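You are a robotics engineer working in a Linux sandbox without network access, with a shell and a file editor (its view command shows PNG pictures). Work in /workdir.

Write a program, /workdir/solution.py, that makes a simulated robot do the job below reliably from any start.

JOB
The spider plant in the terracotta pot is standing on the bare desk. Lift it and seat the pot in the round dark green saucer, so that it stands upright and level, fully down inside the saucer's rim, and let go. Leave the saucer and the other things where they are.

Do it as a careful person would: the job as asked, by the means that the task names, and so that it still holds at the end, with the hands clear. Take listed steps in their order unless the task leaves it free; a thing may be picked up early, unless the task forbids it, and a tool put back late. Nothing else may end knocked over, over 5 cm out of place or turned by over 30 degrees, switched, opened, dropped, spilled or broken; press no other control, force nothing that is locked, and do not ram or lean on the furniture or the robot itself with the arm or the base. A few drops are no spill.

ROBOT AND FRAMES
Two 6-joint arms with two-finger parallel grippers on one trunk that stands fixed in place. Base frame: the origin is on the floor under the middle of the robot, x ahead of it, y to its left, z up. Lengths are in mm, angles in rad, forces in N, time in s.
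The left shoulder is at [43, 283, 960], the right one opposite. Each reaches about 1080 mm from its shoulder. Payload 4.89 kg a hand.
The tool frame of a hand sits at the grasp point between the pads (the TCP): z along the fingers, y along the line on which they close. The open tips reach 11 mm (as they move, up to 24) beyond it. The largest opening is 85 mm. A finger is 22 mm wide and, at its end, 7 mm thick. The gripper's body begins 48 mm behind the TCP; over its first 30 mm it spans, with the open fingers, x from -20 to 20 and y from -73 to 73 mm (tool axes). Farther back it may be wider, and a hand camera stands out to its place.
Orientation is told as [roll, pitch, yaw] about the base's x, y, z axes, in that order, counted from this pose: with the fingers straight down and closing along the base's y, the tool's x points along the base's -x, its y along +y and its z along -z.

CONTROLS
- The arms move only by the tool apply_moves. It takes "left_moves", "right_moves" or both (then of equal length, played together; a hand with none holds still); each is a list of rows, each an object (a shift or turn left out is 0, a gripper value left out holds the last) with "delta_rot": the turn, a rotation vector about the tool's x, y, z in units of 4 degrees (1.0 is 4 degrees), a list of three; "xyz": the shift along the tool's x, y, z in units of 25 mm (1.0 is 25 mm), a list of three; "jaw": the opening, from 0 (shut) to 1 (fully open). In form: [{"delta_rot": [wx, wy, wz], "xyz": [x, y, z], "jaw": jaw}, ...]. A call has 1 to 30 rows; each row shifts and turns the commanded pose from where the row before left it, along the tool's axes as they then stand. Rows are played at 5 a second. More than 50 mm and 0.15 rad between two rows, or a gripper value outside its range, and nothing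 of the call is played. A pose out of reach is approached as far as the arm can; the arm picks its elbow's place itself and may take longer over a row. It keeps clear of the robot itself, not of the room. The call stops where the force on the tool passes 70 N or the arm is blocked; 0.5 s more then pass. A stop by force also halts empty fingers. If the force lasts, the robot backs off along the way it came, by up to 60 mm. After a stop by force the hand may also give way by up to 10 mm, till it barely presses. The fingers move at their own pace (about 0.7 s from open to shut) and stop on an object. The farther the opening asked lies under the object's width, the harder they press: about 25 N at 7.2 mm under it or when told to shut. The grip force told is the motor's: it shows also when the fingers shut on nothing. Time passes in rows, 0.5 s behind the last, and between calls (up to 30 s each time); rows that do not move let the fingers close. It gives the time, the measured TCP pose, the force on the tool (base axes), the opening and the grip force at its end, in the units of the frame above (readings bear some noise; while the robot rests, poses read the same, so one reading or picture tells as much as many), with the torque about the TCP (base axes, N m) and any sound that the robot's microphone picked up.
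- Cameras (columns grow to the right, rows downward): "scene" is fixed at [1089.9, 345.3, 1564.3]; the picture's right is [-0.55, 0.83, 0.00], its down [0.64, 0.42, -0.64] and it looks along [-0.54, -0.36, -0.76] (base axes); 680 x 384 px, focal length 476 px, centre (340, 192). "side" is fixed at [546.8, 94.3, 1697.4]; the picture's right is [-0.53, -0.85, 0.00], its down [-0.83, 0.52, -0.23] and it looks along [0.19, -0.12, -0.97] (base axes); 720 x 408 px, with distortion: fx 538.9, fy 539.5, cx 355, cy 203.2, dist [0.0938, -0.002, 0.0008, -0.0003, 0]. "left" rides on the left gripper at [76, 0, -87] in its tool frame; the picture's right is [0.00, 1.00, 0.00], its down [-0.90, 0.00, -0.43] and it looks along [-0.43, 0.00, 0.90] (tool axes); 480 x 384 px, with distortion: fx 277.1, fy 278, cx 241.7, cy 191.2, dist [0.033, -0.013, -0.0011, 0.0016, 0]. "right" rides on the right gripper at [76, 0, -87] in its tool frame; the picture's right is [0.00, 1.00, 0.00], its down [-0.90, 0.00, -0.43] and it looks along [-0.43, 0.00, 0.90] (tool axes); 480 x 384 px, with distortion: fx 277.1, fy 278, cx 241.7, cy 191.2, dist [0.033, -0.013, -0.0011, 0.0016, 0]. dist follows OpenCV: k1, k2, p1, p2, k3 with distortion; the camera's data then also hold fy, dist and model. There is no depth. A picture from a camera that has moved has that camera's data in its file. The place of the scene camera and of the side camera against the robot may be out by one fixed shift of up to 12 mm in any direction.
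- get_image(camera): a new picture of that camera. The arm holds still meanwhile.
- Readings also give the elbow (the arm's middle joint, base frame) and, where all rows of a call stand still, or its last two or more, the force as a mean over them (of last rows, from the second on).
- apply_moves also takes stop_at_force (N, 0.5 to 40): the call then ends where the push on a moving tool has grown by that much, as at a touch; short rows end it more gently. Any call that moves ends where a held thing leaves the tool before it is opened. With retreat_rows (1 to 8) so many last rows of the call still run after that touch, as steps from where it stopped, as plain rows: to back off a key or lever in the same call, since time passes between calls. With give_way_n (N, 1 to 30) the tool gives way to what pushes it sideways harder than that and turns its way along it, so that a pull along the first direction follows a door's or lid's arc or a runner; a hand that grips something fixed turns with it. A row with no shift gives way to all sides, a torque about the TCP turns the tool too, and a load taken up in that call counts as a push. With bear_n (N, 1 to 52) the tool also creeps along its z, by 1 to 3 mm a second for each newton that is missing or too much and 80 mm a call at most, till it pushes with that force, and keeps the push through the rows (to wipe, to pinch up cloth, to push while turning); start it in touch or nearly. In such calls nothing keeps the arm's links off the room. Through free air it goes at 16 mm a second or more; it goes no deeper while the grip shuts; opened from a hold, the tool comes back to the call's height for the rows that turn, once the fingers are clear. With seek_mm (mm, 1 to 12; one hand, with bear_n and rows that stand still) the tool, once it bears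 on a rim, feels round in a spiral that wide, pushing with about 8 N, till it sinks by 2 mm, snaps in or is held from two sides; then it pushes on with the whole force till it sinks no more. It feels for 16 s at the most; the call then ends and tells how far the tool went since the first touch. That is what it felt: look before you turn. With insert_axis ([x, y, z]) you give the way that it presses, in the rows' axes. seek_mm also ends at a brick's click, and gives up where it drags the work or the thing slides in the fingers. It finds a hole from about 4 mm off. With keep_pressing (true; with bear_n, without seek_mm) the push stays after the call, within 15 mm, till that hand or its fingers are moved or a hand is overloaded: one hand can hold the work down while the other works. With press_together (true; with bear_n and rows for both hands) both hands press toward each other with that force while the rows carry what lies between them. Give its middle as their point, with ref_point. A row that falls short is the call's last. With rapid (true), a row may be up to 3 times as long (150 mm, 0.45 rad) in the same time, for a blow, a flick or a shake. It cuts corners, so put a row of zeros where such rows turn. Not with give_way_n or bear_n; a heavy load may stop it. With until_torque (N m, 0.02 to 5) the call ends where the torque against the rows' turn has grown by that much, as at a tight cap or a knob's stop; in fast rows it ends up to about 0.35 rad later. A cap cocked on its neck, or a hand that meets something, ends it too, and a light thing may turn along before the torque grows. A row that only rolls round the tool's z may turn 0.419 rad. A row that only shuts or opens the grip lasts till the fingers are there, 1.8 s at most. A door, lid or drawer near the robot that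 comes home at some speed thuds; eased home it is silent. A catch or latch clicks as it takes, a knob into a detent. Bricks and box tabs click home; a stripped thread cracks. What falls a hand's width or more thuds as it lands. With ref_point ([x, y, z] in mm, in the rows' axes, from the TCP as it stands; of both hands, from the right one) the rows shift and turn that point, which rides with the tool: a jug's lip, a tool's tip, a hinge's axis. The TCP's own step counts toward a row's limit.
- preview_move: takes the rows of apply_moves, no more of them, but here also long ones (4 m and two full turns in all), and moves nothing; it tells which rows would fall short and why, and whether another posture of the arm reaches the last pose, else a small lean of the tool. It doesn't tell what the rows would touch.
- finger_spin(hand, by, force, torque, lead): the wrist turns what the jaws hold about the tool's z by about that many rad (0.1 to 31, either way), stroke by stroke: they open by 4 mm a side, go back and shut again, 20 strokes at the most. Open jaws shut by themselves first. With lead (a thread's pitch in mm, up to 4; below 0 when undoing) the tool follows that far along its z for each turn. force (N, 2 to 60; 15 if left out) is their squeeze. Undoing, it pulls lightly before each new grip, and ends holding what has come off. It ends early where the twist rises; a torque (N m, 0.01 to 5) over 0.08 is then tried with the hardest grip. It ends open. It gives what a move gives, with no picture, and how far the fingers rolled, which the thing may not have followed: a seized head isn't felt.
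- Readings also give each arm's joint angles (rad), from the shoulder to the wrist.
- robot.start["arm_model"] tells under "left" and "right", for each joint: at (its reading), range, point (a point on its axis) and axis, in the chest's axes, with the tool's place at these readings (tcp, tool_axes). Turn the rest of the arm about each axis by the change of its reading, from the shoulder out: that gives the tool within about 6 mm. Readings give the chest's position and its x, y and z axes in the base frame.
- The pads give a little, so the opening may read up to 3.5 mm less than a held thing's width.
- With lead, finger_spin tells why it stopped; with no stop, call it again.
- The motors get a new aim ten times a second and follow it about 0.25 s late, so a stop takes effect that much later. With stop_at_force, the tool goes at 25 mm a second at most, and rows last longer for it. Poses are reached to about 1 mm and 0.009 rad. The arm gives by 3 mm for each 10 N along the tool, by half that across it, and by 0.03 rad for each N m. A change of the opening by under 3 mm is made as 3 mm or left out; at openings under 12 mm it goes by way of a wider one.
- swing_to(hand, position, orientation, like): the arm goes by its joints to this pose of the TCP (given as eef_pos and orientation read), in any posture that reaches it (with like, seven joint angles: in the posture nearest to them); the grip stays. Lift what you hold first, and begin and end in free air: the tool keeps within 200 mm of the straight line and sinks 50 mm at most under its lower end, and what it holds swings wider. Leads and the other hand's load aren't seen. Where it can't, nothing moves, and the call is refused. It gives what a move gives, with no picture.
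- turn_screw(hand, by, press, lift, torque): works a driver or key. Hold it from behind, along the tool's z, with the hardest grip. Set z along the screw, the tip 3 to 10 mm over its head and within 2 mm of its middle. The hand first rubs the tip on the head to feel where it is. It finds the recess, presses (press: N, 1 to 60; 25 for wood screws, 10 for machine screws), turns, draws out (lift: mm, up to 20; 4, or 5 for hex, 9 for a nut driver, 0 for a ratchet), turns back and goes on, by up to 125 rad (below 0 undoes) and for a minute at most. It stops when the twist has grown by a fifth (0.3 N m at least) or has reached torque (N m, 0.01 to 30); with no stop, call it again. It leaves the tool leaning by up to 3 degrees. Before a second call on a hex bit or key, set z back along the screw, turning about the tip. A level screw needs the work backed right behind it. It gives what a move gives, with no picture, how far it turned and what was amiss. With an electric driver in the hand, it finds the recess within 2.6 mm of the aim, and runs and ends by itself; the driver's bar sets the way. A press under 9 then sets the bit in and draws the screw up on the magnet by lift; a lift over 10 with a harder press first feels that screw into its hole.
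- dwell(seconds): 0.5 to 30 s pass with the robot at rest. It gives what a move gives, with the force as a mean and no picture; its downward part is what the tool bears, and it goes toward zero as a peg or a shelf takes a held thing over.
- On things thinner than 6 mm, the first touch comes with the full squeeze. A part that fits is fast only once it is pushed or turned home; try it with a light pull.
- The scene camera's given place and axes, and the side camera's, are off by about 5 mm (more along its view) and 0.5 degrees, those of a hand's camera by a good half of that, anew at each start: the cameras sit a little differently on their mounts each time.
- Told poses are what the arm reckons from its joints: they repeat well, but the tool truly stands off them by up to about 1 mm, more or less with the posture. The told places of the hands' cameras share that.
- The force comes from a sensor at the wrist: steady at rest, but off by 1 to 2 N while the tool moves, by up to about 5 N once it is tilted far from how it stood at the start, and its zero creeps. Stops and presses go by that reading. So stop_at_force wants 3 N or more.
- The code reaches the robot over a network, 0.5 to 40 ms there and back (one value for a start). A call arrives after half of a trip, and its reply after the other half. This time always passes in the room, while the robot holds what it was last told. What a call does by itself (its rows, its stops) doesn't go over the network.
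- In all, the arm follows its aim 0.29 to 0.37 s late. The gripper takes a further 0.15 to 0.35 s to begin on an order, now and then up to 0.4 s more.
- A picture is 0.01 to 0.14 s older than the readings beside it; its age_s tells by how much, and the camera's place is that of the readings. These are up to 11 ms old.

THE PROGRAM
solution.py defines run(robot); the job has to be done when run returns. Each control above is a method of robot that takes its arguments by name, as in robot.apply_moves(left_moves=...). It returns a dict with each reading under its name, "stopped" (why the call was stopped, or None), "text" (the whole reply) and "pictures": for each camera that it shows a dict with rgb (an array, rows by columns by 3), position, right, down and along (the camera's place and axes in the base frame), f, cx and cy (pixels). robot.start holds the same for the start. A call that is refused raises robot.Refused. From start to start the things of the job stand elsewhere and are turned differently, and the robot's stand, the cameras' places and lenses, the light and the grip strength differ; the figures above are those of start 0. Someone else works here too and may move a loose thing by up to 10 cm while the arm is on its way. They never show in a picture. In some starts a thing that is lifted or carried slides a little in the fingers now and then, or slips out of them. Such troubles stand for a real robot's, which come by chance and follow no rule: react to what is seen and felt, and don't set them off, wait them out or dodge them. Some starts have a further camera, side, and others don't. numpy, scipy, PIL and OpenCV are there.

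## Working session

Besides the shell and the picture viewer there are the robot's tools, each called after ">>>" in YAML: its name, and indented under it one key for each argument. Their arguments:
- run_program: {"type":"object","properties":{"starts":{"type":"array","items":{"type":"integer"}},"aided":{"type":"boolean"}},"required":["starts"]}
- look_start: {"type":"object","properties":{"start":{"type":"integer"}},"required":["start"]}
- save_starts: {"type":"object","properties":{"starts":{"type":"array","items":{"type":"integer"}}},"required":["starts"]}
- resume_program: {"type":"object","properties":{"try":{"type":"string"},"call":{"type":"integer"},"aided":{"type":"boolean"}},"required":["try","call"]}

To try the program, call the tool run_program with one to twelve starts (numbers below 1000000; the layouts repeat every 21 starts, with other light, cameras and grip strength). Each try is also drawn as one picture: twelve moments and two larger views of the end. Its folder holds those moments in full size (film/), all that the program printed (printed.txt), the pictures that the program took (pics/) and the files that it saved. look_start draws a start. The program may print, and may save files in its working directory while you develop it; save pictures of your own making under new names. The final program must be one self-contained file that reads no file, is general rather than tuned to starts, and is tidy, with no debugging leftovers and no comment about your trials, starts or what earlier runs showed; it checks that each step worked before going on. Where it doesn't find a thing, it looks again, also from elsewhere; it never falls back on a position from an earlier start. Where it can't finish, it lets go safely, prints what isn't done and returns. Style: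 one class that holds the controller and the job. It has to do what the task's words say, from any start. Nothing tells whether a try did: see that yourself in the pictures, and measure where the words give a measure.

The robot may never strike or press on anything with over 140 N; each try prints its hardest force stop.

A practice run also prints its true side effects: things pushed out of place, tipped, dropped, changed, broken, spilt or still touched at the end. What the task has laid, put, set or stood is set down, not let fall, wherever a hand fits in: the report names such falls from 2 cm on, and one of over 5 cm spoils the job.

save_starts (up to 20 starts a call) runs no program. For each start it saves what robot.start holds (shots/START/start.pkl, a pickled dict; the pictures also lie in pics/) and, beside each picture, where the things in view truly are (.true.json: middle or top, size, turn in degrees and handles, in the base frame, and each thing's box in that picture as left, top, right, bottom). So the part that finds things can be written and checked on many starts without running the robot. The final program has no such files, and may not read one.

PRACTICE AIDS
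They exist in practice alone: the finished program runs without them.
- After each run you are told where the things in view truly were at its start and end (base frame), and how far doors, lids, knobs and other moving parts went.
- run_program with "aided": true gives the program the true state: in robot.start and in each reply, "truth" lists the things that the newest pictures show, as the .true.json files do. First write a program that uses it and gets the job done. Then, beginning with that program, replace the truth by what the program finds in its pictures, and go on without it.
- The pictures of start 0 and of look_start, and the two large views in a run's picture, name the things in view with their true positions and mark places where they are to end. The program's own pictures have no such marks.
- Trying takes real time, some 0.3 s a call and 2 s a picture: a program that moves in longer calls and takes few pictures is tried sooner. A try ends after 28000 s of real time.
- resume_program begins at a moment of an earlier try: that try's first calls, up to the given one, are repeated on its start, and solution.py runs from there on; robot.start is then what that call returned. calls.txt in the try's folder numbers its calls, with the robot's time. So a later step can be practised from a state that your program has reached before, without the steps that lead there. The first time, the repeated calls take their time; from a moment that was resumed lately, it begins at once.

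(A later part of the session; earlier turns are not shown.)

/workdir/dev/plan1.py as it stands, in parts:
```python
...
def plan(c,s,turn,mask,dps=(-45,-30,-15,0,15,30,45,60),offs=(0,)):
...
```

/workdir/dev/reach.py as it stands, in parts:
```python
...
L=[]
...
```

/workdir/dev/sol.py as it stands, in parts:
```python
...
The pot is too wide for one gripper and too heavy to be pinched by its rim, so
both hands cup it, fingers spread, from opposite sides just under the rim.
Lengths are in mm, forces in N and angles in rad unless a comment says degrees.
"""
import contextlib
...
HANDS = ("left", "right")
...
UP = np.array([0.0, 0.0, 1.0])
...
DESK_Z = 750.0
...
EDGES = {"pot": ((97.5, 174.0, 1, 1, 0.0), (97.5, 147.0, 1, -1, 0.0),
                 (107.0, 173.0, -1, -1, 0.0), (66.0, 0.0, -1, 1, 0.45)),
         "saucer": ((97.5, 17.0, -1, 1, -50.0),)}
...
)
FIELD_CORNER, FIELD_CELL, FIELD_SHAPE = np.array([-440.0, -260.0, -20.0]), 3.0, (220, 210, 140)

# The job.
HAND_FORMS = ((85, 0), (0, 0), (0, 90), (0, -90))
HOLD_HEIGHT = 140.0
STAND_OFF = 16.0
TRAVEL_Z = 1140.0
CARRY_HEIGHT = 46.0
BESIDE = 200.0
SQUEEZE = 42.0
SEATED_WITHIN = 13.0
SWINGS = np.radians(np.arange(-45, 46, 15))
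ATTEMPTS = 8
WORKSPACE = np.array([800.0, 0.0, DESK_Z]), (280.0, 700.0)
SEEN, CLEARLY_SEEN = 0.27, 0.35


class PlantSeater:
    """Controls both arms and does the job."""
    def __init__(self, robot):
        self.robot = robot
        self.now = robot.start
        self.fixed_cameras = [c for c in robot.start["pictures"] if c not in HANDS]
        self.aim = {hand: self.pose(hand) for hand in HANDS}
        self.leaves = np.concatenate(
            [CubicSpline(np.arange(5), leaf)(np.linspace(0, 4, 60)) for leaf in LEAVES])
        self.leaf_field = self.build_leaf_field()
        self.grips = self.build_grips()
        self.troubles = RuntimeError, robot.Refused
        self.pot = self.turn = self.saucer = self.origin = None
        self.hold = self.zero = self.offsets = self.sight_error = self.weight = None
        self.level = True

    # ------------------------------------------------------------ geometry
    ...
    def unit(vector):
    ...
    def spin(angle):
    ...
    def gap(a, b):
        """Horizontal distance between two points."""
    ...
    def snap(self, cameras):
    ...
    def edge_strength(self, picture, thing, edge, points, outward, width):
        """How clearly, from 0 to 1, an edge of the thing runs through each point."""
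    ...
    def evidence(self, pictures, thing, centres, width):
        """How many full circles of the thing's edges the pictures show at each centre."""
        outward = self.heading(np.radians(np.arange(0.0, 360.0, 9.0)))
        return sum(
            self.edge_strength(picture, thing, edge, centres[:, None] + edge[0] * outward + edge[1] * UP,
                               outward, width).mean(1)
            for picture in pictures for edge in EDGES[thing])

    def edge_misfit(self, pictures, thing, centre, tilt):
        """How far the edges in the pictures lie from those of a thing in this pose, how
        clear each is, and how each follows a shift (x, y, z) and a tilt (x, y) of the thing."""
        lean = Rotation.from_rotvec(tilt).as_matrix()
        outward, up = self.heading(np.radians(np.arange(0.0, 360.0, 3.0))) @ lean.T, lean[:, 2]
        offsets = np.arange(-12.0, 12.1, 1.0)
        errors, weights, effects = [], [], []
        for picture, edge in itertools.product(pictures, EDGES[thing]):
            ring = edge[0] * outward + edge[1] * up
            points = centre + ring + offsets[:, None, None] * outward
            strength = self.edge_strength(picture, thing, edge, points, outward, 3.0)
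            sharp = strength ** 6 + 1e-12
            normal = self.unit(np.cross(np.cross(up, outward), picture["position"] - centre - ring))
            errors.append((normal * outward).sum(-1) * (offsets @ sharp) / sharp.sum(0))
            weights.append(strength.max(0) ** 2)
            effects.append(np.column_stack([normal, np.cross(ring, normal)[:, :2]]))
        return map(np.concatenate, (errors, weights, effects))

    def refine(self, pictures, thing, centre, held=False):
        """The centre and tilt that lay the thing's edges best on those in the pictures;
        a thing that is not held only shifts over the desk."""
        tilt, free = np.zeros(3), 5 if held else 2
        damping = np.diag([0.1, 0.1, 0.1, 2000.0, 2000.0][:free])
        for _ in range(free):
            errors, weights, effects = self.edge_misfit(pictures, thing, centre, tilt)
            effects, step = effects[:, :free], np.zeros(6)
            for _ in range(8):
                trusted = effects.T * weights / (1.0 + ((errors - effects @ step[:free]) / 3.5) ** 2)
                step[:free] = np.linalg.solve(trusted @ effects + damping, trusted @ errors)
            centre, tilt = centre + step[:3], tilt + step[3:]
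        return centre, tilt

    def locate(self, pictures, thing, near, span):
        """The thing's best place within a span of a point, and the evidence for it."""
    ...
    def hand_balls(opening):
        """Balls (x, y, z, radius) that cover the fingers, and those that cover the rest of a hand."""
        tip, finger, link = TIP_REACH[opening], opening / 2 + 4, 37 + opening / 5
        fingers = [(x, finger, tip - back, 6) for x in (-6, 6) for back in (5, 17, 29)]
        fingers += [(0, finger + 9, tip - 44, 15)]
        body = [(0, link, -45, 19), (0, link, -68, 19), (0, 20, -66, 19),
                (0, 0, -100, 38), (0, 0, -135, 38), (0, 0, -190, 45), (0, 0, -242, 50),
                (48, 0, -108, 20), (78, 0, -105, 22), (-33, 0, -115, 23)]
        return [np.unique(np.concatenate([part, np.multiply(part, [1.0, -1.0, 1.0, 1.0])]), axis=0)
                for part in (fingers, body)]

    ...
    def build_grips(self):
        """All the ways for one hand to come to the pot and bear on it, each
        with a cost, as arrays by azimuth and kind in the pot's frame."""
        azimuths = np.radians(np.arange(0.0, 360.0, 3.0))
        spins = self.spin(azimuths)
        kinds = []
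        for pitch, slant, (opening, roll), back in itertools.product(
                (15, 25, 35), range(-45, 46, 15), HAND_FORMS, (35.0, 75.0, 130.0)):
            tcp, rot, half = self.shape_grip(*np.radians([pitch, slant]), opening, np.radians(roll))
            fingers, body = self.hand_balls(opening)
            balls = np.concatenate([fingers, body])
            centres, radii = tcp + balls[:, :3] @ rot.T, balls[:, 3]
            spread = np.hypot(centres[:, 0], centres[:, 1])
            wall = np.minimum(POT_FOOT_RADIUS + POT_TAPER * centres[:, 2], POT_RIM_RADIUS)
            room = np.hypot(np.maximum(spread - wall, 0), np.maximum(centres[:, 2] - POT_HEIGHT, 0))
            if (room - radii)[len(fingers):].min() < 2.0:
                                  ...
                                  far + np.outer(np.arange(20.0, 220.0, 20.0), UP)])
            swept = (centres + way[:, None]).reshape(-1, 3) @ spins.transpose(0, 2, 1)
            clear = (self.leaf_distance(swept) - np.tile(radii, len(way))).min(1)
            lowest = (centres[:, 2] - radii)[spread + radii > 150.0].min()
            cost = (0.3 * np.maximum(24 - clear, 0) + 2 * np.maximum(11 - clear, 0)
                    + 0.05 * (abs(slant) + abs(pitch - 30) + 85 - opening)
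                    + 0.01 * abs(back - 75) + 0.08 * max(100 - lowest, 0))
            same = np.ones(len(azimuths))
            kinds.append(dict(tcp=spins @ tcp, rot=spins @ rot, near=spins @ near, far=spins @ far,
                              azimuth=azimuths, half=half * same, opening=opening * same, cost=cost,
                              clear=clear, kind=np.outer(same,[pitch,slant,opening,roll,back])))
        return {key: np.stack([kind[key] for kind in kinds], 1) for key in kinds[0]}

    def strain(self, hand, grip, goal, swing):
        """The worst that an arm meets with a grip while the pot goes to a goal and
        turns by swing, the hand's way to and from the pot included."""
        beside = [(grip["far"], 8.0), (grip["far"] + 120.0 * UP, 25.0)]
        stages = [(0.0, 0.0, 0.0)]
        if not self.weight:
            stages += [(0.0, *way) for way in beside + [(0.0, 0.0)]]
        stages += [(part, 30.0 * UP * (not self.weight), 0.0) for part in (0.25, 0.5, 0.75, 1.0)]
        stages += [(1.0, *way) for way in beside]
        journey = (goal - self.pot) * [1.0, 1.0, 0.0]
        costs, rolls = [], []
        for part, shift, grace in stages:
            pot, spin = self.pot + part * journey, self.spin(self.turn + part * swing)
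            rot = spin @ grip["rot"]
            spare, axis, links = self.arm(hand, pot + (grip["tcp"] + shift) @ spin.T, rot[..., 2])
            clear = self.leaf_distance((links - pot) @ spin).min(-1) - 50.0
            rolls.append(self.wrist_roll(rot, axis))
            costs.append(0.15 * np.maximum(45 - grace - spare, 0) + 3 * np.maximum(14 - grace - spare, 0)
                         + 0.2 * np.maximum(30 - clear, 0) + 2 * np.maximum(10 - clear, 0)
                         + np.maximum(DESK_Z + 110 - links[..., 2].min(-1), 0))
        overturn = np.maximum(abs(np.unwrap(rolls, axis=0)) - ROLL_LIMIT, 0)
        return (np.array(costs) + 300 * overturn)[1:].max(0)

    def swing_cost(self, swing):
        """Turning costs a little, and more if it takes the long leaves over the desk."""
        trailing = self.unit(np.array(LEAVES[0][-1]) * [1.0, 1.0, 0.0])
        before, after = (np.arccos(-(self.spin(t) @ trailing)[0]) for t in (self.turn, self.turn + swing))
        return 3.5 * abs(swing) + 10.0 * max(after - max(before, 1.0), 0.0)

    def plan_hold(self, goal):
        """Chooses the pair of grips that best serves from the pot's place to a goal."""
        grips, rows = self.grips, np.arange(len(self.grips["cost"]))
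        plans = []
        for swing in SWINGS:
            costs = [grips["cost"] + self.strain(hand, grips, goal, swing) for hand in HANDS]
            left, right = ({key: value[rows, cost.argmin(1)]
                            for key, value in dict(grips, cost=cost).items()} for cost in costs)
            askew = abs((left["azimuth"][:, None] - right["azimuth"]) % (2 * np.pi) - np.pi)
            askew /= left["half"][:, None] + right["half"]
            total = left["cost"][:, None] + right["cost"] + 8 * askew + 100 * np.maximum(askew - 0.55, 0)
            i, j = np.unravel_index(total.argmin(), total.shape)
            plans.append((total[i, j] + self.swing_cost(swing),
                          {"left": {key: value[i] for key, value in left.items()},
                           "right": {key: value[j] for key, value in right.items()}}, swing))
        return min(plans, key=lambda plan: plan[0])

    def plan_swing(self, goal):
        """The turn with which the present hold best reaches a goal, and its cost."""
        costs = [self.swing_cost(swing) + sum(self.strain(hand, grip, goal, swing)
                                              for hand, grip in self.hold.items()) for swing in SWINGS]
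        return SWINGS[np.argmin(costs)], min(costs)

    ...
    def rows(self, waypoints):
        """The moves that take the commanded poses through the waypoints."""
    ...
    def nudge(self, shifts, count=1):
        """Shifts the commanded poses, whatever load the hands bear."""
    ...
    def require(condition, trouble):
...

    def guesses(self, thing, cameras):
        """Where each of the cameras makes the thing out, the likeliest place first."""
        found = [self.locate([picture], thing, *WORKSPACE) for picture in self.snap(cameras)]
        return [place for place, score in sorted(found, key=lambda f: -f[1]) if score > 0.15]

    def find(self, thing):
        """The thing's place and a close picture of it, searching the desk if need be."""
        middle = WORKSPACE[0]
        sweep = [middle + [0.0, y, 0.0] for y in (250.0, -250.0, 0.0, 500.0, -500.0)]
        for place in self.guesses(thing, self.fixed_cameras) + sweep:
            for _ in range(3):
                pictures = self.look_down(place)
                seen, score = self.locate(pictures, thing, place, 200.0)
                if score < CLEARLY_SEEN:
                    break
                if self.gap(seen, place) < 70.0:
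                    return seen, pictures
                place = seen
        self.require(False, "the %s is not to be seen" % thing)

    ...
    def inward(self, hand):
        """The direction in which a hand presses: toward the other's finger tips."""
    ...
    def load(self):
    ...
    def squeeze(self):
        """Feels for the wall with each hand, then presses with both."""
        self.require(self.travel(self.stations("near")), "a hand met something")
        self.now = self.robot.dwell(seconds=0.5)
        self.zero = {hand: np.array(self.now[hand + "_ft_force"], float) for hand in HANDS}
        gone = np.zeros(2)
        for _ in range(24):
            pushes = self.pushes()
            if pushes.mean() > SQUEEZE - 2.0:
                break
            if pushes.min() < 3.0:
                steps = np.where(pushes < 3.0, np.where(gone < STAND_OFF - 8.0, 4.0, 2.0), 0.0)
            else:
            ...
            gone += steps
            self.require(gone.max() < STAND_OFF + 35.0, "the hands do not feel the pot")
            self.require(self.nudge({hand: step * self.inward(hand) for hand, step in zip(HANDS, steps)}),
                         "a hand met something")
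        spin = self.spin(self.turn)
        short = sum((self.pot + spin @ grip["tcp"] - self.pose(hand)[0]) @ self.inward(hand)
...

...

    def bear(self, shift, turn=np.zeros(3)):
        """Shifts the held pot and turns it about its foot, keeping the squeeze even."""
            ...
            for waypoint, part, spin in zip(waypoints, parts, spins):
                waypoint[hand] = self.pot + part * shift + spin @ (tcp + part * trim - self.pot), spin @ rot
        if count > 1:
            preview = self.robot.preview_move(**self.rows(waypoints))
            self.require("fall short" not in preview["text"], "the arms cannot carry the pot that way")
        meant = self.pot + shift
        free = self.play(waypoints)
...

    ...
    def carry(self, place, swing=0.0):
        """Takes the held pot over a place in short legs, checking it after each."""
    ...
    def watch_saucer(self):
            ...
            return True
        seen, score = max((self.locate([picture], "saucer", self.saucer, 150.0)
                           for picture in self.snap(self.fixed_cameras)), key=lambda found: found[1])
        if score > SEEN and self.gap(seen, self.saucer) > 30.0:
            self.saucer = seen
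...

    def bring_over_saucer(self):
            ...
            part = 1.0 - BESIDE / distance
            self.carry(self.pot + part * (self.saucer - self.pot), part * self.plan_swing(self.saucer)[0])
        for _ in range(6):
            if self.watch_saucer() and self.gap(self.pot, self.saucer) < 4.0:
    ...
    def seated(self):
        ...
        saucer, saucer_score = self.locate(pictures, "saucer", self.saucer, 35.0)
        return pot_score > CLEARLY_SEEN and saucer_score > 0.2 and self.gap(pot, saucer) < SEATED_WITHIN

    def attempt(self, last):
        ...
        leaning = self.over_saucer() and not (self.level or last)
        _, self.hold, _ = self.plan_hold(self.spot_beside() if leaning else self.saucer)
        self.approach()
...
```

```bash
cd /workdir/dev; cat > tidy.py <<'EOF'
s=open('sol_v3.py').read()
def R(a,b):
    global s
    assert s.count(a)==1,(s.count(a),a)
    s=s.replace(a,b)
R('''both hands cup it, fingers spread, from opposite sides just under the rim.
Lengths are in mm, forces in N and angles in rad unless a comment says degrees.
''','''both hands press on its wall from opposite sides, under the rim and between the
leaves. Pictures give the pot, the turn of its leaves and the saucer; the wrist
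forces and the hands' cameras check the hold on the way and the seat at the end.
Lengths are in mm, forces in N and angles in rad unless a comment says degrees.
''')
R('''FIELD_CORNER, FIELD_CELL, FIELD_SHAPE = np.array([-440.0, -260.0, -20.0]), 3.0, (220, 210, 140)
''','''FIELD_CORNER, FIELD_CELL, FIELD_SHAPE = np.array([-440.0, -260.0, -20.0]), 3.0, (220, 210, 140)
''')
R('''# The job.
HAND_FORMS = ((85, 0), (0, 0), (0, 90), (0, -90))
HOLD_HEIGHT = 140.0
STAND_OFF = 16.0
TRAVEL_Z = 1140.0
CARRY_HEIGHT = 46.0
BESIDE = 200.0
SQUEEZE = 42.0
SEATED_WITHIN = 13.0
SWINGS = np.radians(np.arange(-45, 46, 15))
ATTEMPTS = 8
WORKSPACE = np.array([800.0, 0.0, DESK_Z]), (280.0, 700.0)
SEEN, CLEARLY_SEEN = 0.27, 0.35
''','''# The ways to set a hand on the pot, in degrees: its downward pitch, its slant
# against the pot's radius, and its opening (mm) with its roll.
PITCHES, SLANTS = (15, 25, 35), range(-45, 46, 15)
HAND_FORMS = ((85, 0), (0, 0), (0, 90), (0, -90))
RUN_UPS = (35.0, 75.0, 130.0)  # lengths of the last stretch, along the fingers

# The job.
HOLD_HEIGHT = 140.0  # of the finger tips on the pot's wall
STAND_OFF = 16.0  # from the wall, where the hands begin to feel for it
SQUEEZE = 42.0  # of each hand on the wall
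TRAVEL_Z = 1140.0  # of an empty hand, over the leaves
CARRY_HEIGHT = 46.0  # of the pot's foot over the desk
BESIDE = 200.0  # from the saucer's middle to a pot that stands clear of it
SEATED_WITHIN = 13.0  # between the middles of pot and saucer
SWINGS = np.radians(np.arange(-45, 46, 15))  # turns that the pot may make on the way
WORKSPACE = np.array([800.0, 0.0, DESK_Z]), (280.0, 700.0)  # middle and half sides
SEEN, CLEARLY_SEEN = 0.27, 0.35  # evidence that counts as having seen a thing
ATTEMPTS = 8
''')
R('''        self.pot = self.turn = self.saucer = self.origin = None
        self.hold = self.zero = self.offsets = self.sight_error = self.weight = None
        self.level = True
''','''        self.pot = self.saucer = None  # the middles of their undersides
        self.turn = None  # of the plant about its axis
        self.origin = None  # where the pot last stood on bare desk
        self.level = True  # whether the pot is known to stand on its whole foot
        self.hold = None  # the grip chosen for each hand
        self.zero = None  # the force readings of the empty hands at the pot
        self.offsets = None  # from the held pot to each hand
        self.sight_error = None  # of the pot's place and tilt as the hands' cameras show them
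        self.weight = None  # of the pot, while it is lifted
''')
R('''        return sum(
            self.edge_strength(picture, thing, edge, centres[:, None] + edge[0] * outward + edge[1] * UP,
                               outward, width).mean(1)
            for picture in pictures for edge in EDGES[thing])
''','''        total = np.zeros(len(centres))
        for picture, edge in itertools.product(pictures, EDGES[thing]):
            points = centres[:, None] + edge[0] * outward + edge[1] * UP
            total += self.edge_strength(picture, thing, edge, points, outward, width).mean(1)
        return total
''')
R('''            normal = self.unit(np.cross(np.cross(up, outward), picture["position"] - centre - ring))
''','''            sight = picture["position"] - centre - ring
            normal = self.unit(np.cross(np.cross(up, outward), sight))
''')
R('''                trusted = effects.T * weights / (1.0 + ((errors - effects @ step[:free]) / 3.5) ** 2)
''','''                left_over = errors - effects @ step[:free]
                trusted = effects.T * weights / (1.0 + (left_over / 3.5) ** 2)
''')
R('''"""Balls (x, y, z, radius) that cover the fingers, and those that cover the rest of a hand."""''',
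  '''"""Balls (x, y, z, radius) that cover the fingers, and those for the rest of a hand."""''')
R('''(15, 25, 35), range(-45, 46, 15), HAND_FORMS, (35.0, 75.0, 130.0)):''','''PITCHES, SLANTS, HAND_FORMS, RUN_UPS):''')
R('''half=half * same, opening=opening * same, cost=cost,
                              clear=clear, kind=np.outer(same,[pitch,slant,opening,roll,back])))''','''half=half * same, opening=opening * same, cost=cost))''')
R('''        beside = [(grip["far"], 8.0), (grip["far"] + 120.0 * UP, 25.0)]
        stages = [(0.0, 0.0, 0.0)]
        if not self.weight:
            stages += [(0.0, *way) for way in beside + [(0.0, 0.0)]]
        stages += [(part, 30.0 * UP * (not self.weight), 0.0) for part in (0.25, 0.5, 0.75, 1.0)]
        stages += [(1.0, *way) for way in beside]
''','''        beside = [(grip["far"], 8.0), (grip["far"] + 120.0 * UP, 25.0)]
        on_wall = (0.0, 0.0)
        carried = on_wall if self.weight else (30.0 * UP, 0.0)
        # Each stage: the part of the journey done, the hand's shift, the reach it may lack.
        stages = [(0.0, *on_wall)]
        if not self.weight:
            stages += [(0.0, *way) for way in beside + [on_wall]]
        stages += [(part, *carried) for part in (0.25, 0.5, 0.75, 1.0)]
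        stages += [(1.0, *way) for way in beside]
''')
R('''            costs.append(0.15 * np.maximum(45 - grace - spare, 0) + 3 * np.maximum(14 - grace - spare, 0)
''','''            spare += grace
            costs.append(0.15 * np.maximum(45 - spare, 0) + 3 * np.maximum(14 - spare, 0)
''')
R('''        before, after = (np.arccos(-(self.spin(t) @ trailing)[0]) for t in (self.turn, self.turn + swing))
''','''        before, after = (np.arccos(-(self.spin(turn) @ trailing)[0])
                         for turn in (self.turn, self.turn + swing))
''')
R('''            total = left["cost"][:, None] + right["cost"] + 8 * askew + 100 * np.maximum(askew - 0.55, 0)
''','''            total = (left["cost"][:, None] + right["cost"] + self.swing_cost(swing)
                     + 8 * askew + 100 * np.maximum(askew - 0.55, 0))
''')
R('''            plans.append((total[i, j] + self.swing_cost(swing),
                          {"left": {key: value[i] for key, value in left.items()},
                           "right": {key: value[j] for key, value in right.items()}}, swing))
        return min(plans, key=lambda plan: plan[0])
''','''            plans.append((total[i, j], {"left": {key: value[i] for key, value in left.items()},
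                                        "right": {key: value[j] for key, value in right.items()}}))
        return min(plans, key=lambda plan: plan[0])[1]
''')
R('''        costs = [self.swing_cost(swing) + sum(self.strain(hand, grip, goal, swing)
                                              for hand, grip in self.hold.items()) for swing in SWINGS]
''','''        costs = [sum(self.strain(hand, grip, goal, swing) for hand, grip in self.hold.items())
                 + self.swing_cost(swing) for swing in SWINGS]
''')
R('''            self.require(self.nudge({hand: step * self.inward(hand) for hand, step in zip(HANDS, steps)}),
                         "a hand met something")
''','''            shifts = {hand: step * self.inward(hand) for hand, step in zip(HANDS, steps)}
            self.require(self.nudge(shifts), "a hand met something")
''')
R('''    def bear(self, shift, turn=np.zeros(3)):''','''    def bear(self, shift, turn=(0.0, 0.0, 0.0)):''')
R('''                waypoint[hand] = self.pot + part * shift + spin @ (tcp + part * trim - self.pot), spin @ rot
        if count > 1:
            preview = self.robot.preview_move(**self.rows(waypoints))
            self.require("fall short" not in preview["text"], "the arms cannot carry the pot that way")
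''','''                lever = tcp + part * trim - self.pot
                waypoint[hand] = self.pot + part * shift + spin @ lever, spin @ rot
        if count > 1:
            preview = self.robot.preview_move(**self.rows(waypoints))["text"]
            self.require("fall short" not in preview, "the arms cannot carry the pot that way")
''')
R('''        seen, score = max((self.locate([picture], "saucer", self.saucer, 150.0)
                           for picture in self.snap(self.fixed_cameras)), key=lambda found: found[1])
''','''        views = [self.locate([picture], "saucer", self.saucer, 150.0)
                 for picture in self.snap(self.fixed_cameras)]
        seen, score = max(views, key=lambda view: view[1])
''')
R('''            self.carry(self.pot + part * (self.saucer - self.pot), part * self.plan_swing(self.saucer)[0])
''','''            swing, _ = self.plan_swing(self.saucer)
            self.carry(self.pot + part * (self.saucer - self.pot), part * swing)
''')
R('''        return pot_score > CLEARLY_SEEN and saucer_score > 0.2 and self.gap(pot, saucer) < SEATED_WITHIN
''','''        seen = pot_score > CLEARLY_SEEN and saucer_score > 0.2
        return seen and self.gap(pot, saucer) < SEATED_WITHIN
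''')
R('''        _, self.hold, _ = self.plan_hold(''','''        self.hold = self.plan_hold(''')
R('''    def guesses(self, thing, cameras):
        """Where each of the cameras makes the thing out, the likeliest place first."""
        found = [self.locate([picture], thing, *WORKSPACE) for picture in self.snap(cameras)]
        return [place for place, score in sorted(found, key=lambda f: -f[1]) if score > 0.15]
''','''    def guesses(self, thing):
        """Where each fixed camera makes the thing out, the likeliest place first."""
        views = [self.locate([picture], thing, *WORKSPACE)
                 for picture in self.snap(self.fixed_cameras)]
        return [place for place, score in sorted(views, key=lambda view: -view[1]) if score > 0.15]
''')
R('self.guesses(thing, self.fixed_cameras) + sweep','self.guesses(thing) + sweep')
open('sol.py','w').write(s)
EOF
python3 tidy.py; awk 'length>100{print FILENAME": "FNR": "length}' sol.py; grep -n "POT_HEIGHT\|POT_RIM_RADIUS\|SAUCER_RADIUS\|SAUCER_FLOOR\|SAUCER_RIM\|ROLL_LIMIT\|contextlib" sol.py | cut -c1-120
python3 - <<'EOF'
import pickle,types,numpy as np,importlib,sys
sys.path.insert(0,'.')
import sol,sol_v3
from reach import L
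r=types.SimpleNamespace(start=pickle.load(open('../shots/0/start.pkl','rb')),Refused=KeyError)
A=sol.PlantSeater(r);B=sol_v3.PlantSeater(r)
for i in range(21):
    c,s,yaw=L[i]
    for S in (A,B):
        S.pot=np.array([c[0],c[1],750.]);S.saucer=np.array([s[0],s[1],750.]);S.turn=np.radians(yaw+90)
    a=A.plan_hold(A.saucer);b=B.plan_hold(B.saucer)[1]
    A.hold=a;B.hold=b
    print(i,all(np.allclose(a[h][k],b[h][k]) for h in a for k in a[h]),np.allclose(A.plan_swing(A.saucer),B.plan_swing(B.saucer)),end='; ')
EOF
```

```text
sol.py: 341: 101
9:import contextlib
27:ROLL_LIMIT = 2.75
32:POT_FOOT_RADIUS, POT_TAPER, POT_RIM_RADIUS, POT_HEIGHT = 65.0, 0.28, 106.5, 174.0
33:SAUCER_RADIUS, SAUCER_FLOOR, SAUCER_RIM = 97.5, 4.5, 19.0
325:            wall = np.minimum(POT_FOOT_RADIUS + POT_TAPER * centres[:, 2], POT_RIM_RADIUS)
326:            room = np.hypot(np.maximum(spread - wall, 0), np.maximum(centres[:, 2] - POT_HEIGHT, 0))
368:        overturn = np.maximum(abs(np.unwrap(rolls, axis=0)) - ROLL_LIMIT, 0)
541:        return self.gap(self.pot, self.saucer) < POT_FOOT_RADIUS + SAUCER_RADIUS + 15.0
687:                self.level = touch < DESK_Z + (SAUCER_FLOOR + SAUCER_RIM) / 2
690:            high = hanging and self.pot[2] > DESK_Z + SAUCER_RIM + 6.0
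744:        floor = np.array([*self.pot[:2], DESK_Z + SAUCER_FLOOR])
771:                with contextlib.suppress(*self.troubles):
773:        with contextlib.suppress(*self.troubles):
776:            elif self.hold and self.pose("left")[0][2] < DESK_Z + POT_HEIGHT:
0 True True; 1 True True; 2 True True; 3 True True; 4 True True; 5 True True; 6 True True; 7 True True; 8 True True; 9 True True; 10 True True; 11 True True; 12 True True; 13 True True; 14 True True; 15 True True; 16 True True; 17 True True; 18 True True; 19 True True; 20 True True; 
```

```bash
cd /workdir/dev; python3 - <<'EOF'
s=open('sol.py').read()
a='''            kinds.append(dict(tcp=spins @ tcp, rot=spins @ rot, near=spins @ near, far=spins @ far,
                              azimuth=azimuths, half=half * same, opening=opening * same, cost=cost))
'''
b='''            kinds.append(dict(tcp=spins @ tcp, rot=spins @ rot, near=spins @ near, far=spins @ far,
                              half=half * same, opening=opening * same,
                              azimuth=azimuths, cost=cost))
'''
assert a in s
open('sol.py','w').write(s.replace(a,b))
EOF
awk 'length>100{print FILENAME": "FNR": "length}' sol.py; cp sol.py ../solution.py; python3 -c "
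import random
random.seed(5)
for lay in (13,15,18,19,7,4,11,0,1,2,3,5,6,8,9,10,12,14,16,17,20):
    print(lay, 21*random.randint(1000,47000)+lay, end='; ')
"
```

```text
13 878275; 15 372555; 18 514434; 19 971248; 7 918358; 4 750460; 11 60911; 0 661815; 1 363742; 2 914153; 3 92361; 5 236864; 6 176805; 8 532673; 9 666549; 10 360349; 12 545025; 14 769349; 16 161338; 17 810890; 20 364160; 
```

>>> run_program:
  starts: [878275,372555,514434,971248,918358,750460,60911,661815,363742,914153]
  aided: false

```text
start 878275: the program ran to its end; ended at 118 s after 125 calls; force stops 0; side effects: none; picture: runs/017_start878275/film.png
truly, at the start (base frame, mm): spider plant middle [800.0, 271.0, 846.0], turned -16.0 degrees; saucer top [799.0, -309.0, 754.0], turned 88.0 degrees; spider plant leaf seven middle [690.0, 222.0, 958.0], turned to 0.3 degrees (shut -50.0, open 12.0); spider plant leaf eight middle [740.0, 200.0, 971.0], turned to 0.4 degrees (shut -50.0, open 12.0); spider plant leaf nine middle [753.0, 200.0, 985.0], turned to 0.3 degrees (shut -50.0, open 12.0); spider plant leaf twenty-one middle [779.0, 304.0, 938.0], turned to 0.2 degrees (shut -50.0, open 12.0); spider plant leaf nineteen middle [797.0, 282.0, 949.0], turned to 0.2 degrees (shut -50.0, open 12.0); spider plant leaf one middle [603.0, 115.0, 942.0], turned to 0.1 degrees (shut -50.0, open 12.0); spider plant leaf ten middle [815.0, 272.0, 1021.0], turned to 0.2 degrees (shut -50.0, open 12.0); spider plant leaf eleven middle [822.0, 298.0, 1016.0], turned to 0.2 degrees (shut -50.0, open 12.0); long dead leaf middle [709.0, 178.0, 853.0], turned -16.0 degrees; spider plant leaf six middle [649.0, 145.0, 881.0], turned to 0.2 degrees (shut -50.0, open 12.0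); spider plant leaf four middle [642.0, 144.0, 876.0], turned to 0.3 degrees (shut -50.0, open 12.0); spider plant leaf five middle [629.0, 139.0, 878.0], turned to 0.2 degrees (shut -50.0, open 12.0); spider plant leaf twenty middle [815.0, 294.0, 938.0], turned to 0.2 degrees (shut -50.0, open 12.0); spider plant leaf three middle [681.0, 133.0, 887.0], turned to 0.3 degrees (shut -50.0, open 12.0)
truly, at the end (base frame, mm): spider plant middle [794.0, -311.0, 850.0], turned -15.0 degrees; saucer top [797.0, -309.0, 754.0], turned 89.0 degrees; spider plant leaf nine middle [749.0, -383.0, 989.0], turned to 0.0 degrees (shut -50.0, open 12.0); spider plant leaf eleven middle [816.0, -284.0, 1021.0], turned to -0.1 degrees (shut -50.0, open 12.0); spider plant leaf eight middle [736.0, -384.0, 976.0], turned to 0.1 degrees (shut -50.0, open 12.0); spider plant leaf ten middle [809.0, -310.0, 1025.0], turned to -0.0 degrees (shut -50.0, open 12.0); spider plant leaf seven middle [685.0, -363.0, 963.0], turned to -0.0 degrees (shut -50.0, open 12.0); spider plant leaf one middle [601.0, -472.0, 947.0], turned to -0.2 degrees (shut -50.0, open 12.0); spider plant leaf twelve middle [852.0, -363.0, 991.0], turned to -0.1 degrees (shut -50.0, open 12.0); spider plant leaf fifteen middle [856.0, -432.0, 934.0], turned to 0.0 degrees (shut -50.0, open 12.0); thin dead leaf middle [796.0, -421.0, 875.0], turned -15.0 degrees; spider plant leaf twenty-one middle [772.0, -279.0, 943.0], turned to -0.1 degrees (shut -50.0, open 12.0); spider plant leaf twenty middle [809.0, -288.0, 942.0], turned to -0.1 degrees (shut -50.0, open 12.0); spider plant leaf nineteen middle [791.0, -300.0, 954.0], turned to -0.0 degrees (shut -50.0, open 12.0); long dead leaf middle [706.0,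 -407.0, 858.0], turned -15.0 degrees; spider plant leaf three middle [678.0, -452.0, 891.0], turned to 0.0 degrees (shut -50.0, open 12.0)
truly, parts that move: spider plant leaf seven turns from -50 (shut) to 12 (open) degrees: 0.3 at the start, 0 to 0.3 on the way, -0 at the end; spider plant leaf eight turns from -50 (shut) to 12 (open) degrees: 0.4 at the start, 0.1 to 0.4 on the way, 0.1 at the end; spider plant leaf nine turns from -50 (shut) to 12 (open) degrees: 0.3 at the start, 0 to 0.3 on the way, 0 at the end; spider plant leaf twenty-one turns from -50 (shut) to 12 (open) degrees: 0.2 at the start, -0.1 to 0.2 on the way, -0.1 at the end; spider plant leaf nineteen turns from -50 (shut) to 12 (open) degrees: 0.2 at the start, -0 to 0.2 on the way, -0 at the end; spider plant leaf one turns from -50 (shut) to 12 (open) degrees: 0.1 at the start, -0.2 to 0.1 on the way, -0.2 at the end; spider plant leaf ten turns from -50 (shut) to 12 (open) degrees: 0.2 at the start, -0 to 0.2 on the way, -0 at the end; spider plant leaf eleven turns from -50 (shut) to 12 (open) degrees: 0.2 at the start, -0.1 to 0.2 on the way, -0.1 at the end
The pot sits in the saucer.

start 372555: the program ran to its end; ended at 132 s after 138 calls; force stops 0; side effects: none; picture: runs/017_start372555/film.png
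truly, at the start (base frame, mm): spider plant middle [843.0, 238.0, 846.0], turned -53.0 degrees; saucer top [848.0, -444.0, 754.0], turned -95.0 degrees; spider plant leaf one middle [592.0, 229.0, 942.0], turned to 0.1 degrees (shut -50.0, open 12.0); spider plant leaf two middle [611.0, 215.0, 883.0], turned to 0.3 degrees (shut -50.0, open 12.0); spider plant leaf five middle [626.0, 233.0, 878.0], turned to 0.2 degrees (shut -50.0, open 12.0); spider plant leaf six middle [647.0, 226.0, 881.0], turned to 0.2 degrees (shut -50.0, open 12.0); spider plant leaf three middle [665.0, 198.0, 887.0], turned to 0.3 degrees (shut -50.0, open 12.0); spider plant leaf four middle [640.0, 229.0, 876.0], turned to 0.3 degrees (shut -50.0, open 12.0); spider plant leaf seven middle [724.0, 264.0, 958.0], turned to 0.2 degrees (shut -50.0, open 12.0); long dead leaf middle [714.0, 217.0, 853.0], turned -53.0 degrees; spider plant leaf eight middle [753.0, 216.0, 971.0], turned to 0.4 degrees (shut -50.0, open 12.0); spider plant leaf nine middle [763.0, 209.0, 985.0], turned to 0.2 degrees (shut -50.0, open 12.0); withered leaf end middle [711.0, 188.0, 868.0], turned to -0.0 degrees (shut -60.0, open 60.0); thin dead leaf middle [777.0, 151.0, 871.0], turned -53.0 degrees; spider plant leaf sixteen middle [757.0, 116.0, 886.0], turned to 0.3 degrees (shut -50.0, open 12.0); spider plant leaf seventeen middle [750.0, 100.0, 882.0], turned to -0.6 degrees (shut -50.0, open 12.0)
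truly, at the end (base frame, mm): spider plant middle [848.0, -443.0, 850.0], turned -61.0 degrees; spider plant leaf twelve middle [851.0, -520.0, 991.0], turned to -0.1 degrees (shut -50.0, open 12.0); spider plant leaf seven middle [735.0, -400.0, 963.0], turned to -0.0 degrees (shut -50.0, open 12.0); spider plant leaf thirteen middle [869.0, -502.0, 973.0], turned to -0.0 degrees (shut -50.0, open 12.0); spider plant leaf ten middle [860.0, -453.0, 1025.0], turned to -0.0 degrees (shut -50.0, open 12.0); spider plant leaf fifteen middle [804.0, -572.0, 934.0], turned to 0.0 degrees (shut -50.0, open 12.0); spider plant leaf nine middle [765.0, -460.0, 989.0], turned to 0.0 degrees (shut -50.0, open 12.0); spider plant leaf eleven middle [883.0, -440.0, 1021.0], turned to -0.1 degrees (shut -50.0, open 12.0); spider plant leaf eight middle [756.0, -451.0, 976.0], turned to 0.1 degrees (shut -50.0, open 12.0); spider plant leaf fourteen middle [882.0, -502.0, 951.0], turned to -0.0 degrees (shut -50.0, open 12.0); spider plant leaf twenty-one middle [857.0, -405.0, 943.0], turned to -0.1 degrees (shut -50.0, open 12.0); spider plant leaf nineteen middle [854.0, -433.0, 954.0], turned to -0.0 degrees (shut -50.0, open 12.0); spider plant leaf eighteen middle [757.0, -574.0, 896.0], turned to -0.0 degrees (shut -50.0, open 12.0); thin dead leaf middle [770.0, -520.0, 875.0], turned -61.0 degrees; spider plant leaf twenty middle [875.0, -438.0, 942.0], turned to -0.1 degrees (shut -50.0, open 12.0); spider plant leaf one middle [599.0, -414.0, 947.0], turned to -0.1 degrees (shut -50.0, open 12.0)
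truly, parts that move: spider plant leaf one turns from -50 (shut) to 12 (open) degrees: 0.1 at the start, -0.1 to 0.1 on the way, -0.1 at the end; spider plant leaf two turns from -50 (shut) to 12 (open) degrees: 0.3 at the start, 0.3 to 0.3 on the way, 0.3 at the end; spider plant leaf five turns from -50 (shut) to 12 (open) degrees: 0.2 at the start, -0.1 to 0.2 on the way, -0.1 at the end; spider plant leaf six turns from -50 (shut) to 12 (open) degrees: 0.2 at the start, -0.1 to 0.2 on the way, -0.1 at the end; spider plant leaf three turns from -50 (shut) to 12 (open) degrees: 0.3 at the start, 0.3 to 0.3 on the way, 0.3 at the end; spider plant leaf four turns from -50 (shut) to 12 (open) degrees: 0.3 at the start, -0 to 0.3 on the way, -0 at the end; spider plant leaf seven turns from -50 (shut) to 12 (open) degrees: 0.2 at the start, 0 to 0.2 on the way, -0 at the end; spider plant leaf eight turns from -50 (shut) to 12 (open) degrees: 0.4 at the start, 0.1 to 0.4 on the way, 0.1 at the end
The pot sits in the saucer.

start 514434: the program ran to its end; ended at 112 s after 112 calls; force stops 0; side effects: none; picture: runs/017_start514434/film.png
truly, at the start (base frame, mm): spider plant middle [809.0, 362.0, 846.0], turned -2.0 degrees; saucer top [804.0, -36.0, 754.0], turned 84.0 degrees; spider plant leaf seven middle [714.0, 287.0, 958.0], turned to 0.3 degrees (shut -50.0, open 12.0); spider plant leaf one middle [656.0, 163.0, 942.0], turned to 0.1 degrees (shut -50.0, open 12.0); spider plant leaf eight middle [768.0, 278.0, 971.0], turned to 0.4 degrees (shut -50.0, open 12.0); spider plant leaf nine middle [781.0, 282.0, 985.0], turned to 0.3 degrees (shut -50.0, open 12.0); spider plant leaf five middle [674.0, 193.0, 878.0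], turned to 0.2 degrees (shut -50.0, open 12.0); spider plant leaf six middle [693.0, 204.0, 881.0], turned to 0.2 degrees (shut -50.0, open 12.0); spider plant leaf four middle [686.0, 200.0, 876.0], turned to 0.3 degrees (shut -50.0, open 12.0); spider plant leaf twenty-one middle [781.0, 389.0, 938.0], turned to 0.2 degrees (shut -50.0, open 12.0); long dead leaf middle [743.0, 250.0, 853.0], turned -2.0 degrees; spider plant leaf two middle [678.0, 169.0, 883.0], turned to 0.3 degrees (shut -50.0, open 12.0); spider plant leaf nineteen middle [803.0, 372.0, 949.0], turned to 0.2 degrees (shut -50.0, open 12.0); spider plant leaf ten middle [824.0, 367.0, 1021.0], turned to 0.2 degrees (shut -50.0, open 12.0); spider plant leaf three middle [726.0, 200.0, 887.0], turned to 0.3 degrees (shut -50.0, open 12.0); spider plant leaf eleven middle [824.0, 394.0, 1016.0], turned to 0.2 degrees (shut -50.0, open 12.0)
truly, at the end (base frame, mm): spider plant middle [804.0, -36.0, 850.0], turned -1.0 degrees; spider plant leaf eleven middle [818.0, -4.0, 1021.0], turned to -0.1 degrees (shut -50.0, open 12.0); spider plant leaf nine middle [778.0, -117.0, 989.0], turned to 0.0 degrees (shut -50.0, open 12.0); spider plant leaf eight middle [766.0, -121.0, 976.0], turned to 0.1 degrees (shut -50.0, open 12.0); spider plant leaf ten middle [818.0, -31.0, 1025.0], turned to -0.0 degrees (shut -50.0, open 12.0); spider plant leaf seven middle [711.0, -113.0, 963.0], turned to -0.0 degrees (shut -50.0, open 12.0); spider plant leaf twelve middle [873.0, -72.0, 991.0], turned to -0.1 degrees (shut -50.0, open 12.0); spider plant leaf one middle [657.0, -239.0, 947.0], turned to -0.1 degrees (shut -50.0, open 12.0); spider plant leaf fifteen middle [894.0, -137.0, 934.0], turned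 to 0.0 degrees (shut -50.0, open 12.0); thin dead leaf middle [833.0, -142.0, 875.0], turned -1.0 degrees; spider plant leaf twenty middle [812.0, -10.0, 942.0], turned to -0.1 degrees (shut -50.0, open 12.0); spider plant leaf twenty-one middle [775.0, -10.0, 943.0], turned to -0.1 degrees (shut -50.0, open 12.0); spider plant leaf nineteen middle [798.0, -26.0, 954.0], turned to -0.0 degrees (shut -50.0, open 12.0); long dead leaf middle [742.0, -150.0, 858.0], turned -1.0 degrees; spider plant leaf sixteen middle [848.0, -180.0, 890.0], turned to -0.0 degrees (shut -50.0, open 12.0); spider plant leaf eighteen middle [873.0, -180.0, 895.0], turned to -0.0 degrees (shut -50.0, open 12.0)
truly, parts that move: spider plant leaf seven turns from -50 (shut) to 12 (open) degrees: 0.3 at the start, -0 to 0.3 on the way, -0 at the end; spider plant leaf one turns from -50 (shut) to 12 (open) degrees: 0.1 at the start, -0.1 to 0.1 on the way, -0.1 at the end; spider plant leaf eight turns from -50 (shut) to 12 (open) degrees: 0.4 at the start, 0.1 to 0.4 on the way, 0.1 at the end; spider plant leaf nine turns from -50 (shut) to 12 (open) degrees: 0.3 at the start, 0 to 0.3 on the way, 0 at the end; spider plant leaf five turns from -50 (shut) to 12 (open) degrees: 0.2 at the start, -0.1 to 0.2 on the way, -0.1 at the end; spider plant leaf six turns from -50 (shut) to 12 (open) degrees: 0.2 at the start, -0.1 to 0.2 on the way, -0.1 at the end; spider plant leaf four turns from -50 (shut) to 12 (open) degrees: 0.3 at the start, 0 to 0.3 on the way, 0 at the end; spider plant leaf twenty-one turns from -50 (shut) to 12 (open) degrees: 0.2 at the start, -0.1 to 0.2 on the way, -0.1 at the end
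The pot sits in the saucer.

start 971248: the program ran to its end; ended at 122 s after 128 calls; force stops 0; side effects: none; picture: runs/017_start971248/film.png
truly, at the start (base frame, mm): spider plant middle [739.0, 206.0, 846.0], turned -10.0 degrees; saucer top [737.0, -359.0, 754.0], turned -70.0 degrees; spider plant leaf seven middle [635.0, 145.0, 958.0], turned to 0.3 degrees (shut -50.0, open 12.0); spider plant leaf nine middle [701.0, 130.0, 985.0], turned to 0.3 degrees (shut -50.0, open 12.0); spider plant leaf eight middle [688.0, 129.0, 971.0], turned to 0.4 degrees (shut -50.0, open 12.0); spider plant leaf ten middle [754.0, 209.0, 1021.0], turned to 0.2 degrees (shut -50.0, open 12.0); spider plant leaf eleven middle [758.0, 236.0, 1016.0], turned to 0.2 degrees (shut -50.0, open 12.0); spider plant leaf one middle [562.0, 29.0, 942.0], turned to 0.1 degrees (shut -50.0, open 12.0); spider plant leaf nineteen middle [735.0, 217.0, 949.0], turned to 0.2 degrees (shut -50.0, open 12.0); spider plant leaf twenty-one middle [715.0, 237.0, 938.0], turned to 0.2 degrees (shut -50.0, open 12.0); long dead leaf middle [660.0, 103.0, 853.0], turned -10.0 degrees; spider plant leaf twelve middle [801.0, 160.0, 987.0], turned to 0.1 degrees (shut -50.0, open 12.0); spider plant leaf three middle [636.0, 55.0, 890.0], turned to -1.2 degrees (shut -50.0, open 12.0); spider plant leaf twenty middle [752.0, 231.0, 938.0], turned to 0.2 degrees (shut -50.0, open 12.0); spider plant leaf six middle [604.0, 64.0, 881.0], turned to 0.2 degrees (shut -50.0, open 12.0); spider plant leaf thirteen middle [799.0, 186.0, 969.0], turned to 0.2 degrees (shut -50.0, open 12.0)
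truly, at the end (base frame, mm): spider plant middle [732.0, -359.0, 850.0], turned -9.0 degrees; saucer top [736.0, -358.0, 754.0], turned -69.0 degrees; spider plant leaf eleven middle [750.0, -329.0, 1021.0], turned to -0.1 degrees (shut -50.0, open 12.0); spider plant leaf nine middle [695.0, -436.0, 989.0], turned to -0.0 degrees (shut -50.0, open 12.0); spider plant leaf eight middle [683.0, -438.0, 976.0], turned to 0.1 degrees (shut -50.0, open 12.0); spider plant leaf ten middle [747.0, -356.0, 1025.0], turned to -0.0 degrees (shut -50.0, open 12.0); spider plant leaf seven middle [629.0, -423.0, 963.0], turned to 0.0 degrees (shut -50.0, open 12.0); spider plant leaf one middle [558.0, -540.0, 946.0], turned to -0.1 degrees (shut -50.0, open 12.0); spider plant leaf twelve middle [795.0, -404.0, 991.0], turned to -0.1 degrees (shut -50.0, open 12.0); spider plant leaf fifteen middle [808.0, -472.0, 934.0], turned to 0.0 degrees (shut -50.0, open 12.0); thin dead leaf middle [746.0, -468.0, 875.0], turned -9.0 degrees; spider plant leaf twenty middle [744.0, -335.0, 942.0], turned to -0.1 degrees (shut -50.0, open 12.0); spider plant leaf twenty-one middle [707.0, -329.0, 943.0], turned to -0.1 degrees (shut -50.0, open 12.0); spider plant leaf nineteen middle [728.0, -349.0, 954.0], turned to -0.0 degrees (shut -50.0, open 12.0); long dead leaf middle [655.0, -464.0, 858.0], turned -9.0 degrees; spider plant leaf three middle [632.0, -512.0, 892.0], turned to 0.0 degrees (shut -50.0, open 12.0)
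truly, parts that move: spider plant leaf seven turns from -50 (shut) to 12 (open) degrees: 0.3 at the start, 0 to 0.3 on the way, 0 at the end; spider plant leaf nine turns from -50 (shut) to 12 (open) degrees: 0.3 at the start, 0 to 0.3 on the way, -0 at the end; spider plant leaf eight turns from -50 (shut) to 12 (open) degrees: 0.4 at the start, 0.1 to 0.4 on the way, 0.1 at the end; spider plant leaf ten turns from -50 (shut) to 12 (open) degrees: 0.2 at the start, -0 to 0.2 on the way, -0 at the end; spider plant leaf eleven turns from -50 (shut) to 12 (open) degrees: 0.2 at the start, -0.1 to 0.2 on the way, -0.1 at the end; spider plant leaf one turns from -50 (shut) to 12 (open) degrees: 0.1 at the start, -0.1 to 0.1 on the way, -0.1 at the end; spider plant leaf nineteen turns from -50 (shut) to 12 (open) degrees: 0.2 at the start, 0 to 0.2 on the way, -0 at the end; spider plant leaf twenty-one turns from -50 (shut) to 12 (open) degrees: 0.2 at the start, -0.1 to 0.2 on the way, -0.1 at the end
The pot sits in the saucer.

start 918358: the program ran to its end; ended at 119 s after 123 calls; force stops 0; side effects: none; picture: runs/017_start918358/film.png
truly, at the start (base frame, mm): spider plant middle [737.0, 99.0, 846.0], turned -45.0 degrees; saucer top [757.0, -445.0, 754.0], turned -13.0 degrees; spider plant leaf seven middle [616.0, 109.0, 958.0], turned to 0.3 degrees (shut -50.0, open 12.0); spider plant leaf one middle [490.0, 57.0, 942.0], turned to 0.1 degrees (shut -50.0, open 12.0); spider plant leaf eight middle [650.0, 66.0, 971.0], turned to 0.4 degrees (shut -50.0, open 12.0); spider plant leaf nine middle [662.0, 59.0, 985.0], turned to 0.3 degrees (shut -50.0, open 12.0); long dead leaf middle [612.0, 61.0, 853.0], turned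 -45.0 degrees; spider plant leaf six middle [544.0, 62.0, 881.0], turned to 0.2 degrees (shut -50.0, open 12.0); spider plant leaf five middle [523.0, 66.0, 878.0], turned to 0.2 degrees (shut -50.0, open 12.0); spider plant leaf four middle [537.0, 64.0, 876.0], turned to 0.3 degrees (shut -50.0, open 12.0); spider plant leaf three middle [566.0, 36.0, 887.0], turned to 0.3 degrees (shut -50.0, open 12.0); spider plant leaf two middle [510.0, 46.0, 883.0], turned to 0.3 degrees (shut -50.0, open 12.0); spider plant leaf ten middle [751.0, 93.0, 1021.0], turned to 0.2 degrees (shut -50.0, open 12.0); spider plant leaf nineteen middle [740.0, 110.0, 949.0], turned to 0.2 degrees (shut -50.0, open 12.0); spider plant leaf twenty-one middle [735.0, 138.0, 938.0], turned to 0.2 degrees (shut -50.0, open 12.0); spider plant leaf eleven middle [770.0, 112.0, 1016.0], turned to 0.2 degrees (shut -50.0, open 12.0)
truly, at the end (base frame, mm): spider plant middle [759.0, -446.0, 850.0], turned -78.0 degrees; saucer top [756.0, -445.0, 754.0], turned -13.0 degrees; spider plant leaf twelve middle [739.0, -520.0, 991.0], turned to -0.1 degrees (shut -50.0, open 12.0); spider plant leaf ten middle [768.0, -458.0, 1025.0], turned to -0.0 degrees (shut -50.0, open 12.0); spider plant leaf thirteen middle [763.0, -508.0, 973.0], turned to -0.0 degrees (shut -50.0, open 12.0); spider plant leaf eleven middle [794.0, -452.0, 1021.0], turned to -0.1 degrees (shut -50.0, open 12.0); spider plant leaf fourteen middle [775.0, -511.0, 951.0], turned to -0.0 degrees (shut -50.0, open 12.0); spider plant leaf fifteen middle [680.0, -556.0, 934.0], turned to 0.0 degrees (shut -50.0, open 12.0); spider plant leaf seven middle [663.0, -372.0, 963.0], turned to -0.0 degrees (shut -50.0, open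 12.0); spider plant leaf nine middle [675.0, -438.0, 989.0], turned to 0.0 degrees (shut -50.0, open 12.0); spider plant leaf nineteen middle [767.0, -438.0, 954.0], turned to -0.0 degrees (shut -50.0, open 12.0); spider plant leaf eight middle [668.0, -427.0, 976.0], turned to 0.1 degrees (shut -50.0, open 12.0); spider plant leaf twenty middle [786.0, -448.0, 942.0], turned to -0.1 degrees (shut -50.0, open 12.0); spider plant leaf twenty-one middle [778.0, -411.0, 943.0], turned to -0.1 degrees (shut -50.0, open 12.0); thin dead leaf middle [663.0, -497.0, 875.0], turned -78.0 degrees; spider plant leaf eighteen middle [634.0, -545.0, 895.0], turned to -0.0 degrees (shut -50.0, open 12.0)
truly, parts that move: spider plant leaf seven turns from -50 (shut) to 12 (open) degrees: 0.3 at the start, 0 to 0.3 on the way, -0 at the end; spider plant leaf one turns from -50 (shut) to 12 (open) degrees: 0.1 at the start, 0.1 to 0.1 on the way, 0.1 at the end; spider plant leaf eight turns from -50 (shut) to 12 (open) degrees: 0.4 at the start, 0.1 to 0.4 on the way, 0.1 at the end; spider plant leaf nine turns from -50 (shut) to 12 (open) degrees: 0.3 at the start, 0 to 0.3 on the way, 0 at the end; spider plant leaf six turns from -50 (shut) to 12 (open) degrees: 0.2 at the start, 0.2 to 0.2 on the way, 0.2 at the end; spider plant leaf five turns from -50 (shut) to 12 (open) degrees: 0.2 at the start, 0.2 to 0.2 on the way, 0.2 at the end; spider plant leaf four turns from -50 (shut) to 12 (open) degrees: 0.3 at the start, 0.3 to 0.3 on the way, 0.3 at the end; spider plant leaf three turns from -50 (shut) to 12 (open) degrees: 0.3 at the start, 0.3 to 0.3 on the way, 0.3 at the end
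The pot sits in the saucer.

start 750460: the program ran to its end; ended at 127 s after 150 calls; force stops 0; side effects: none; picture: runs/017_start750460/film.png
truly, at the start (base frame, mm): spider plant middle [901.0, 249.0, 846.0], turned -90.0 degrees; saucer top [858.0, -306.0, 754.0], turned 61.0 degrees; spider plant leaf one middle [696.0, 394.0, 942.0], turned to 0.1 degrees (shut -50.0, open 12.0); spider plant leaf two middle [703.0, 372.0, 883.0], turned to 0.3 degrees (shut -50.0, open 12.0); spider plant leaf three middle [735.0, 326.0, 887.0], turned to 0.3 degrees (shut -50.0, open 12.0); spider plant leaf seventeen middle [744.0, 196.0, 881.0], turned to 0.3 degrees (shut -50.0, open 12.0); spider plant leaf sixteen middle [758.0, 204.0, 886.0], turned to 0.3 degrees (shut -50.0, open 12.0); spider plant leaf eighteen middle [758.0, 179.0, 891.0], turned to 0.3 degrees (shut -50.0, open 12.0); long dead leaf middle [786.0, 310.0, 853.0], turned -90.0 degrees; spider plant leaf nine middle [820.0, 275.0, 985.0], turned to 0.2 degrees (shut -50.0, open 12.0); spider plant leaf six middle [738.0, 359.0, 881.0], turned to 0.2 degrees (shut -50.0, open 12.0); spider plant leaf five middle [726.0, 377.0, 878.0], turned to 0.2 degrees (shut -50.0, open 12.0); thin dead leaf middle [796.0, 219.0, 871.0], turned -90.0 degrees; spider plant leaf eight middle [816.0, 287.0, 971.0], turned to 0.4 degrees (shut -50.0, open 12.0); spider plant leaf four middle [734.0, 366.0, 876.0], turned to 0.3 degrees (shut -50.0, open 12.0); withered leaf end middle [766.0, 289.0, 868.0], turned to -0.0 degrees (shut -60.0, open 60.0)
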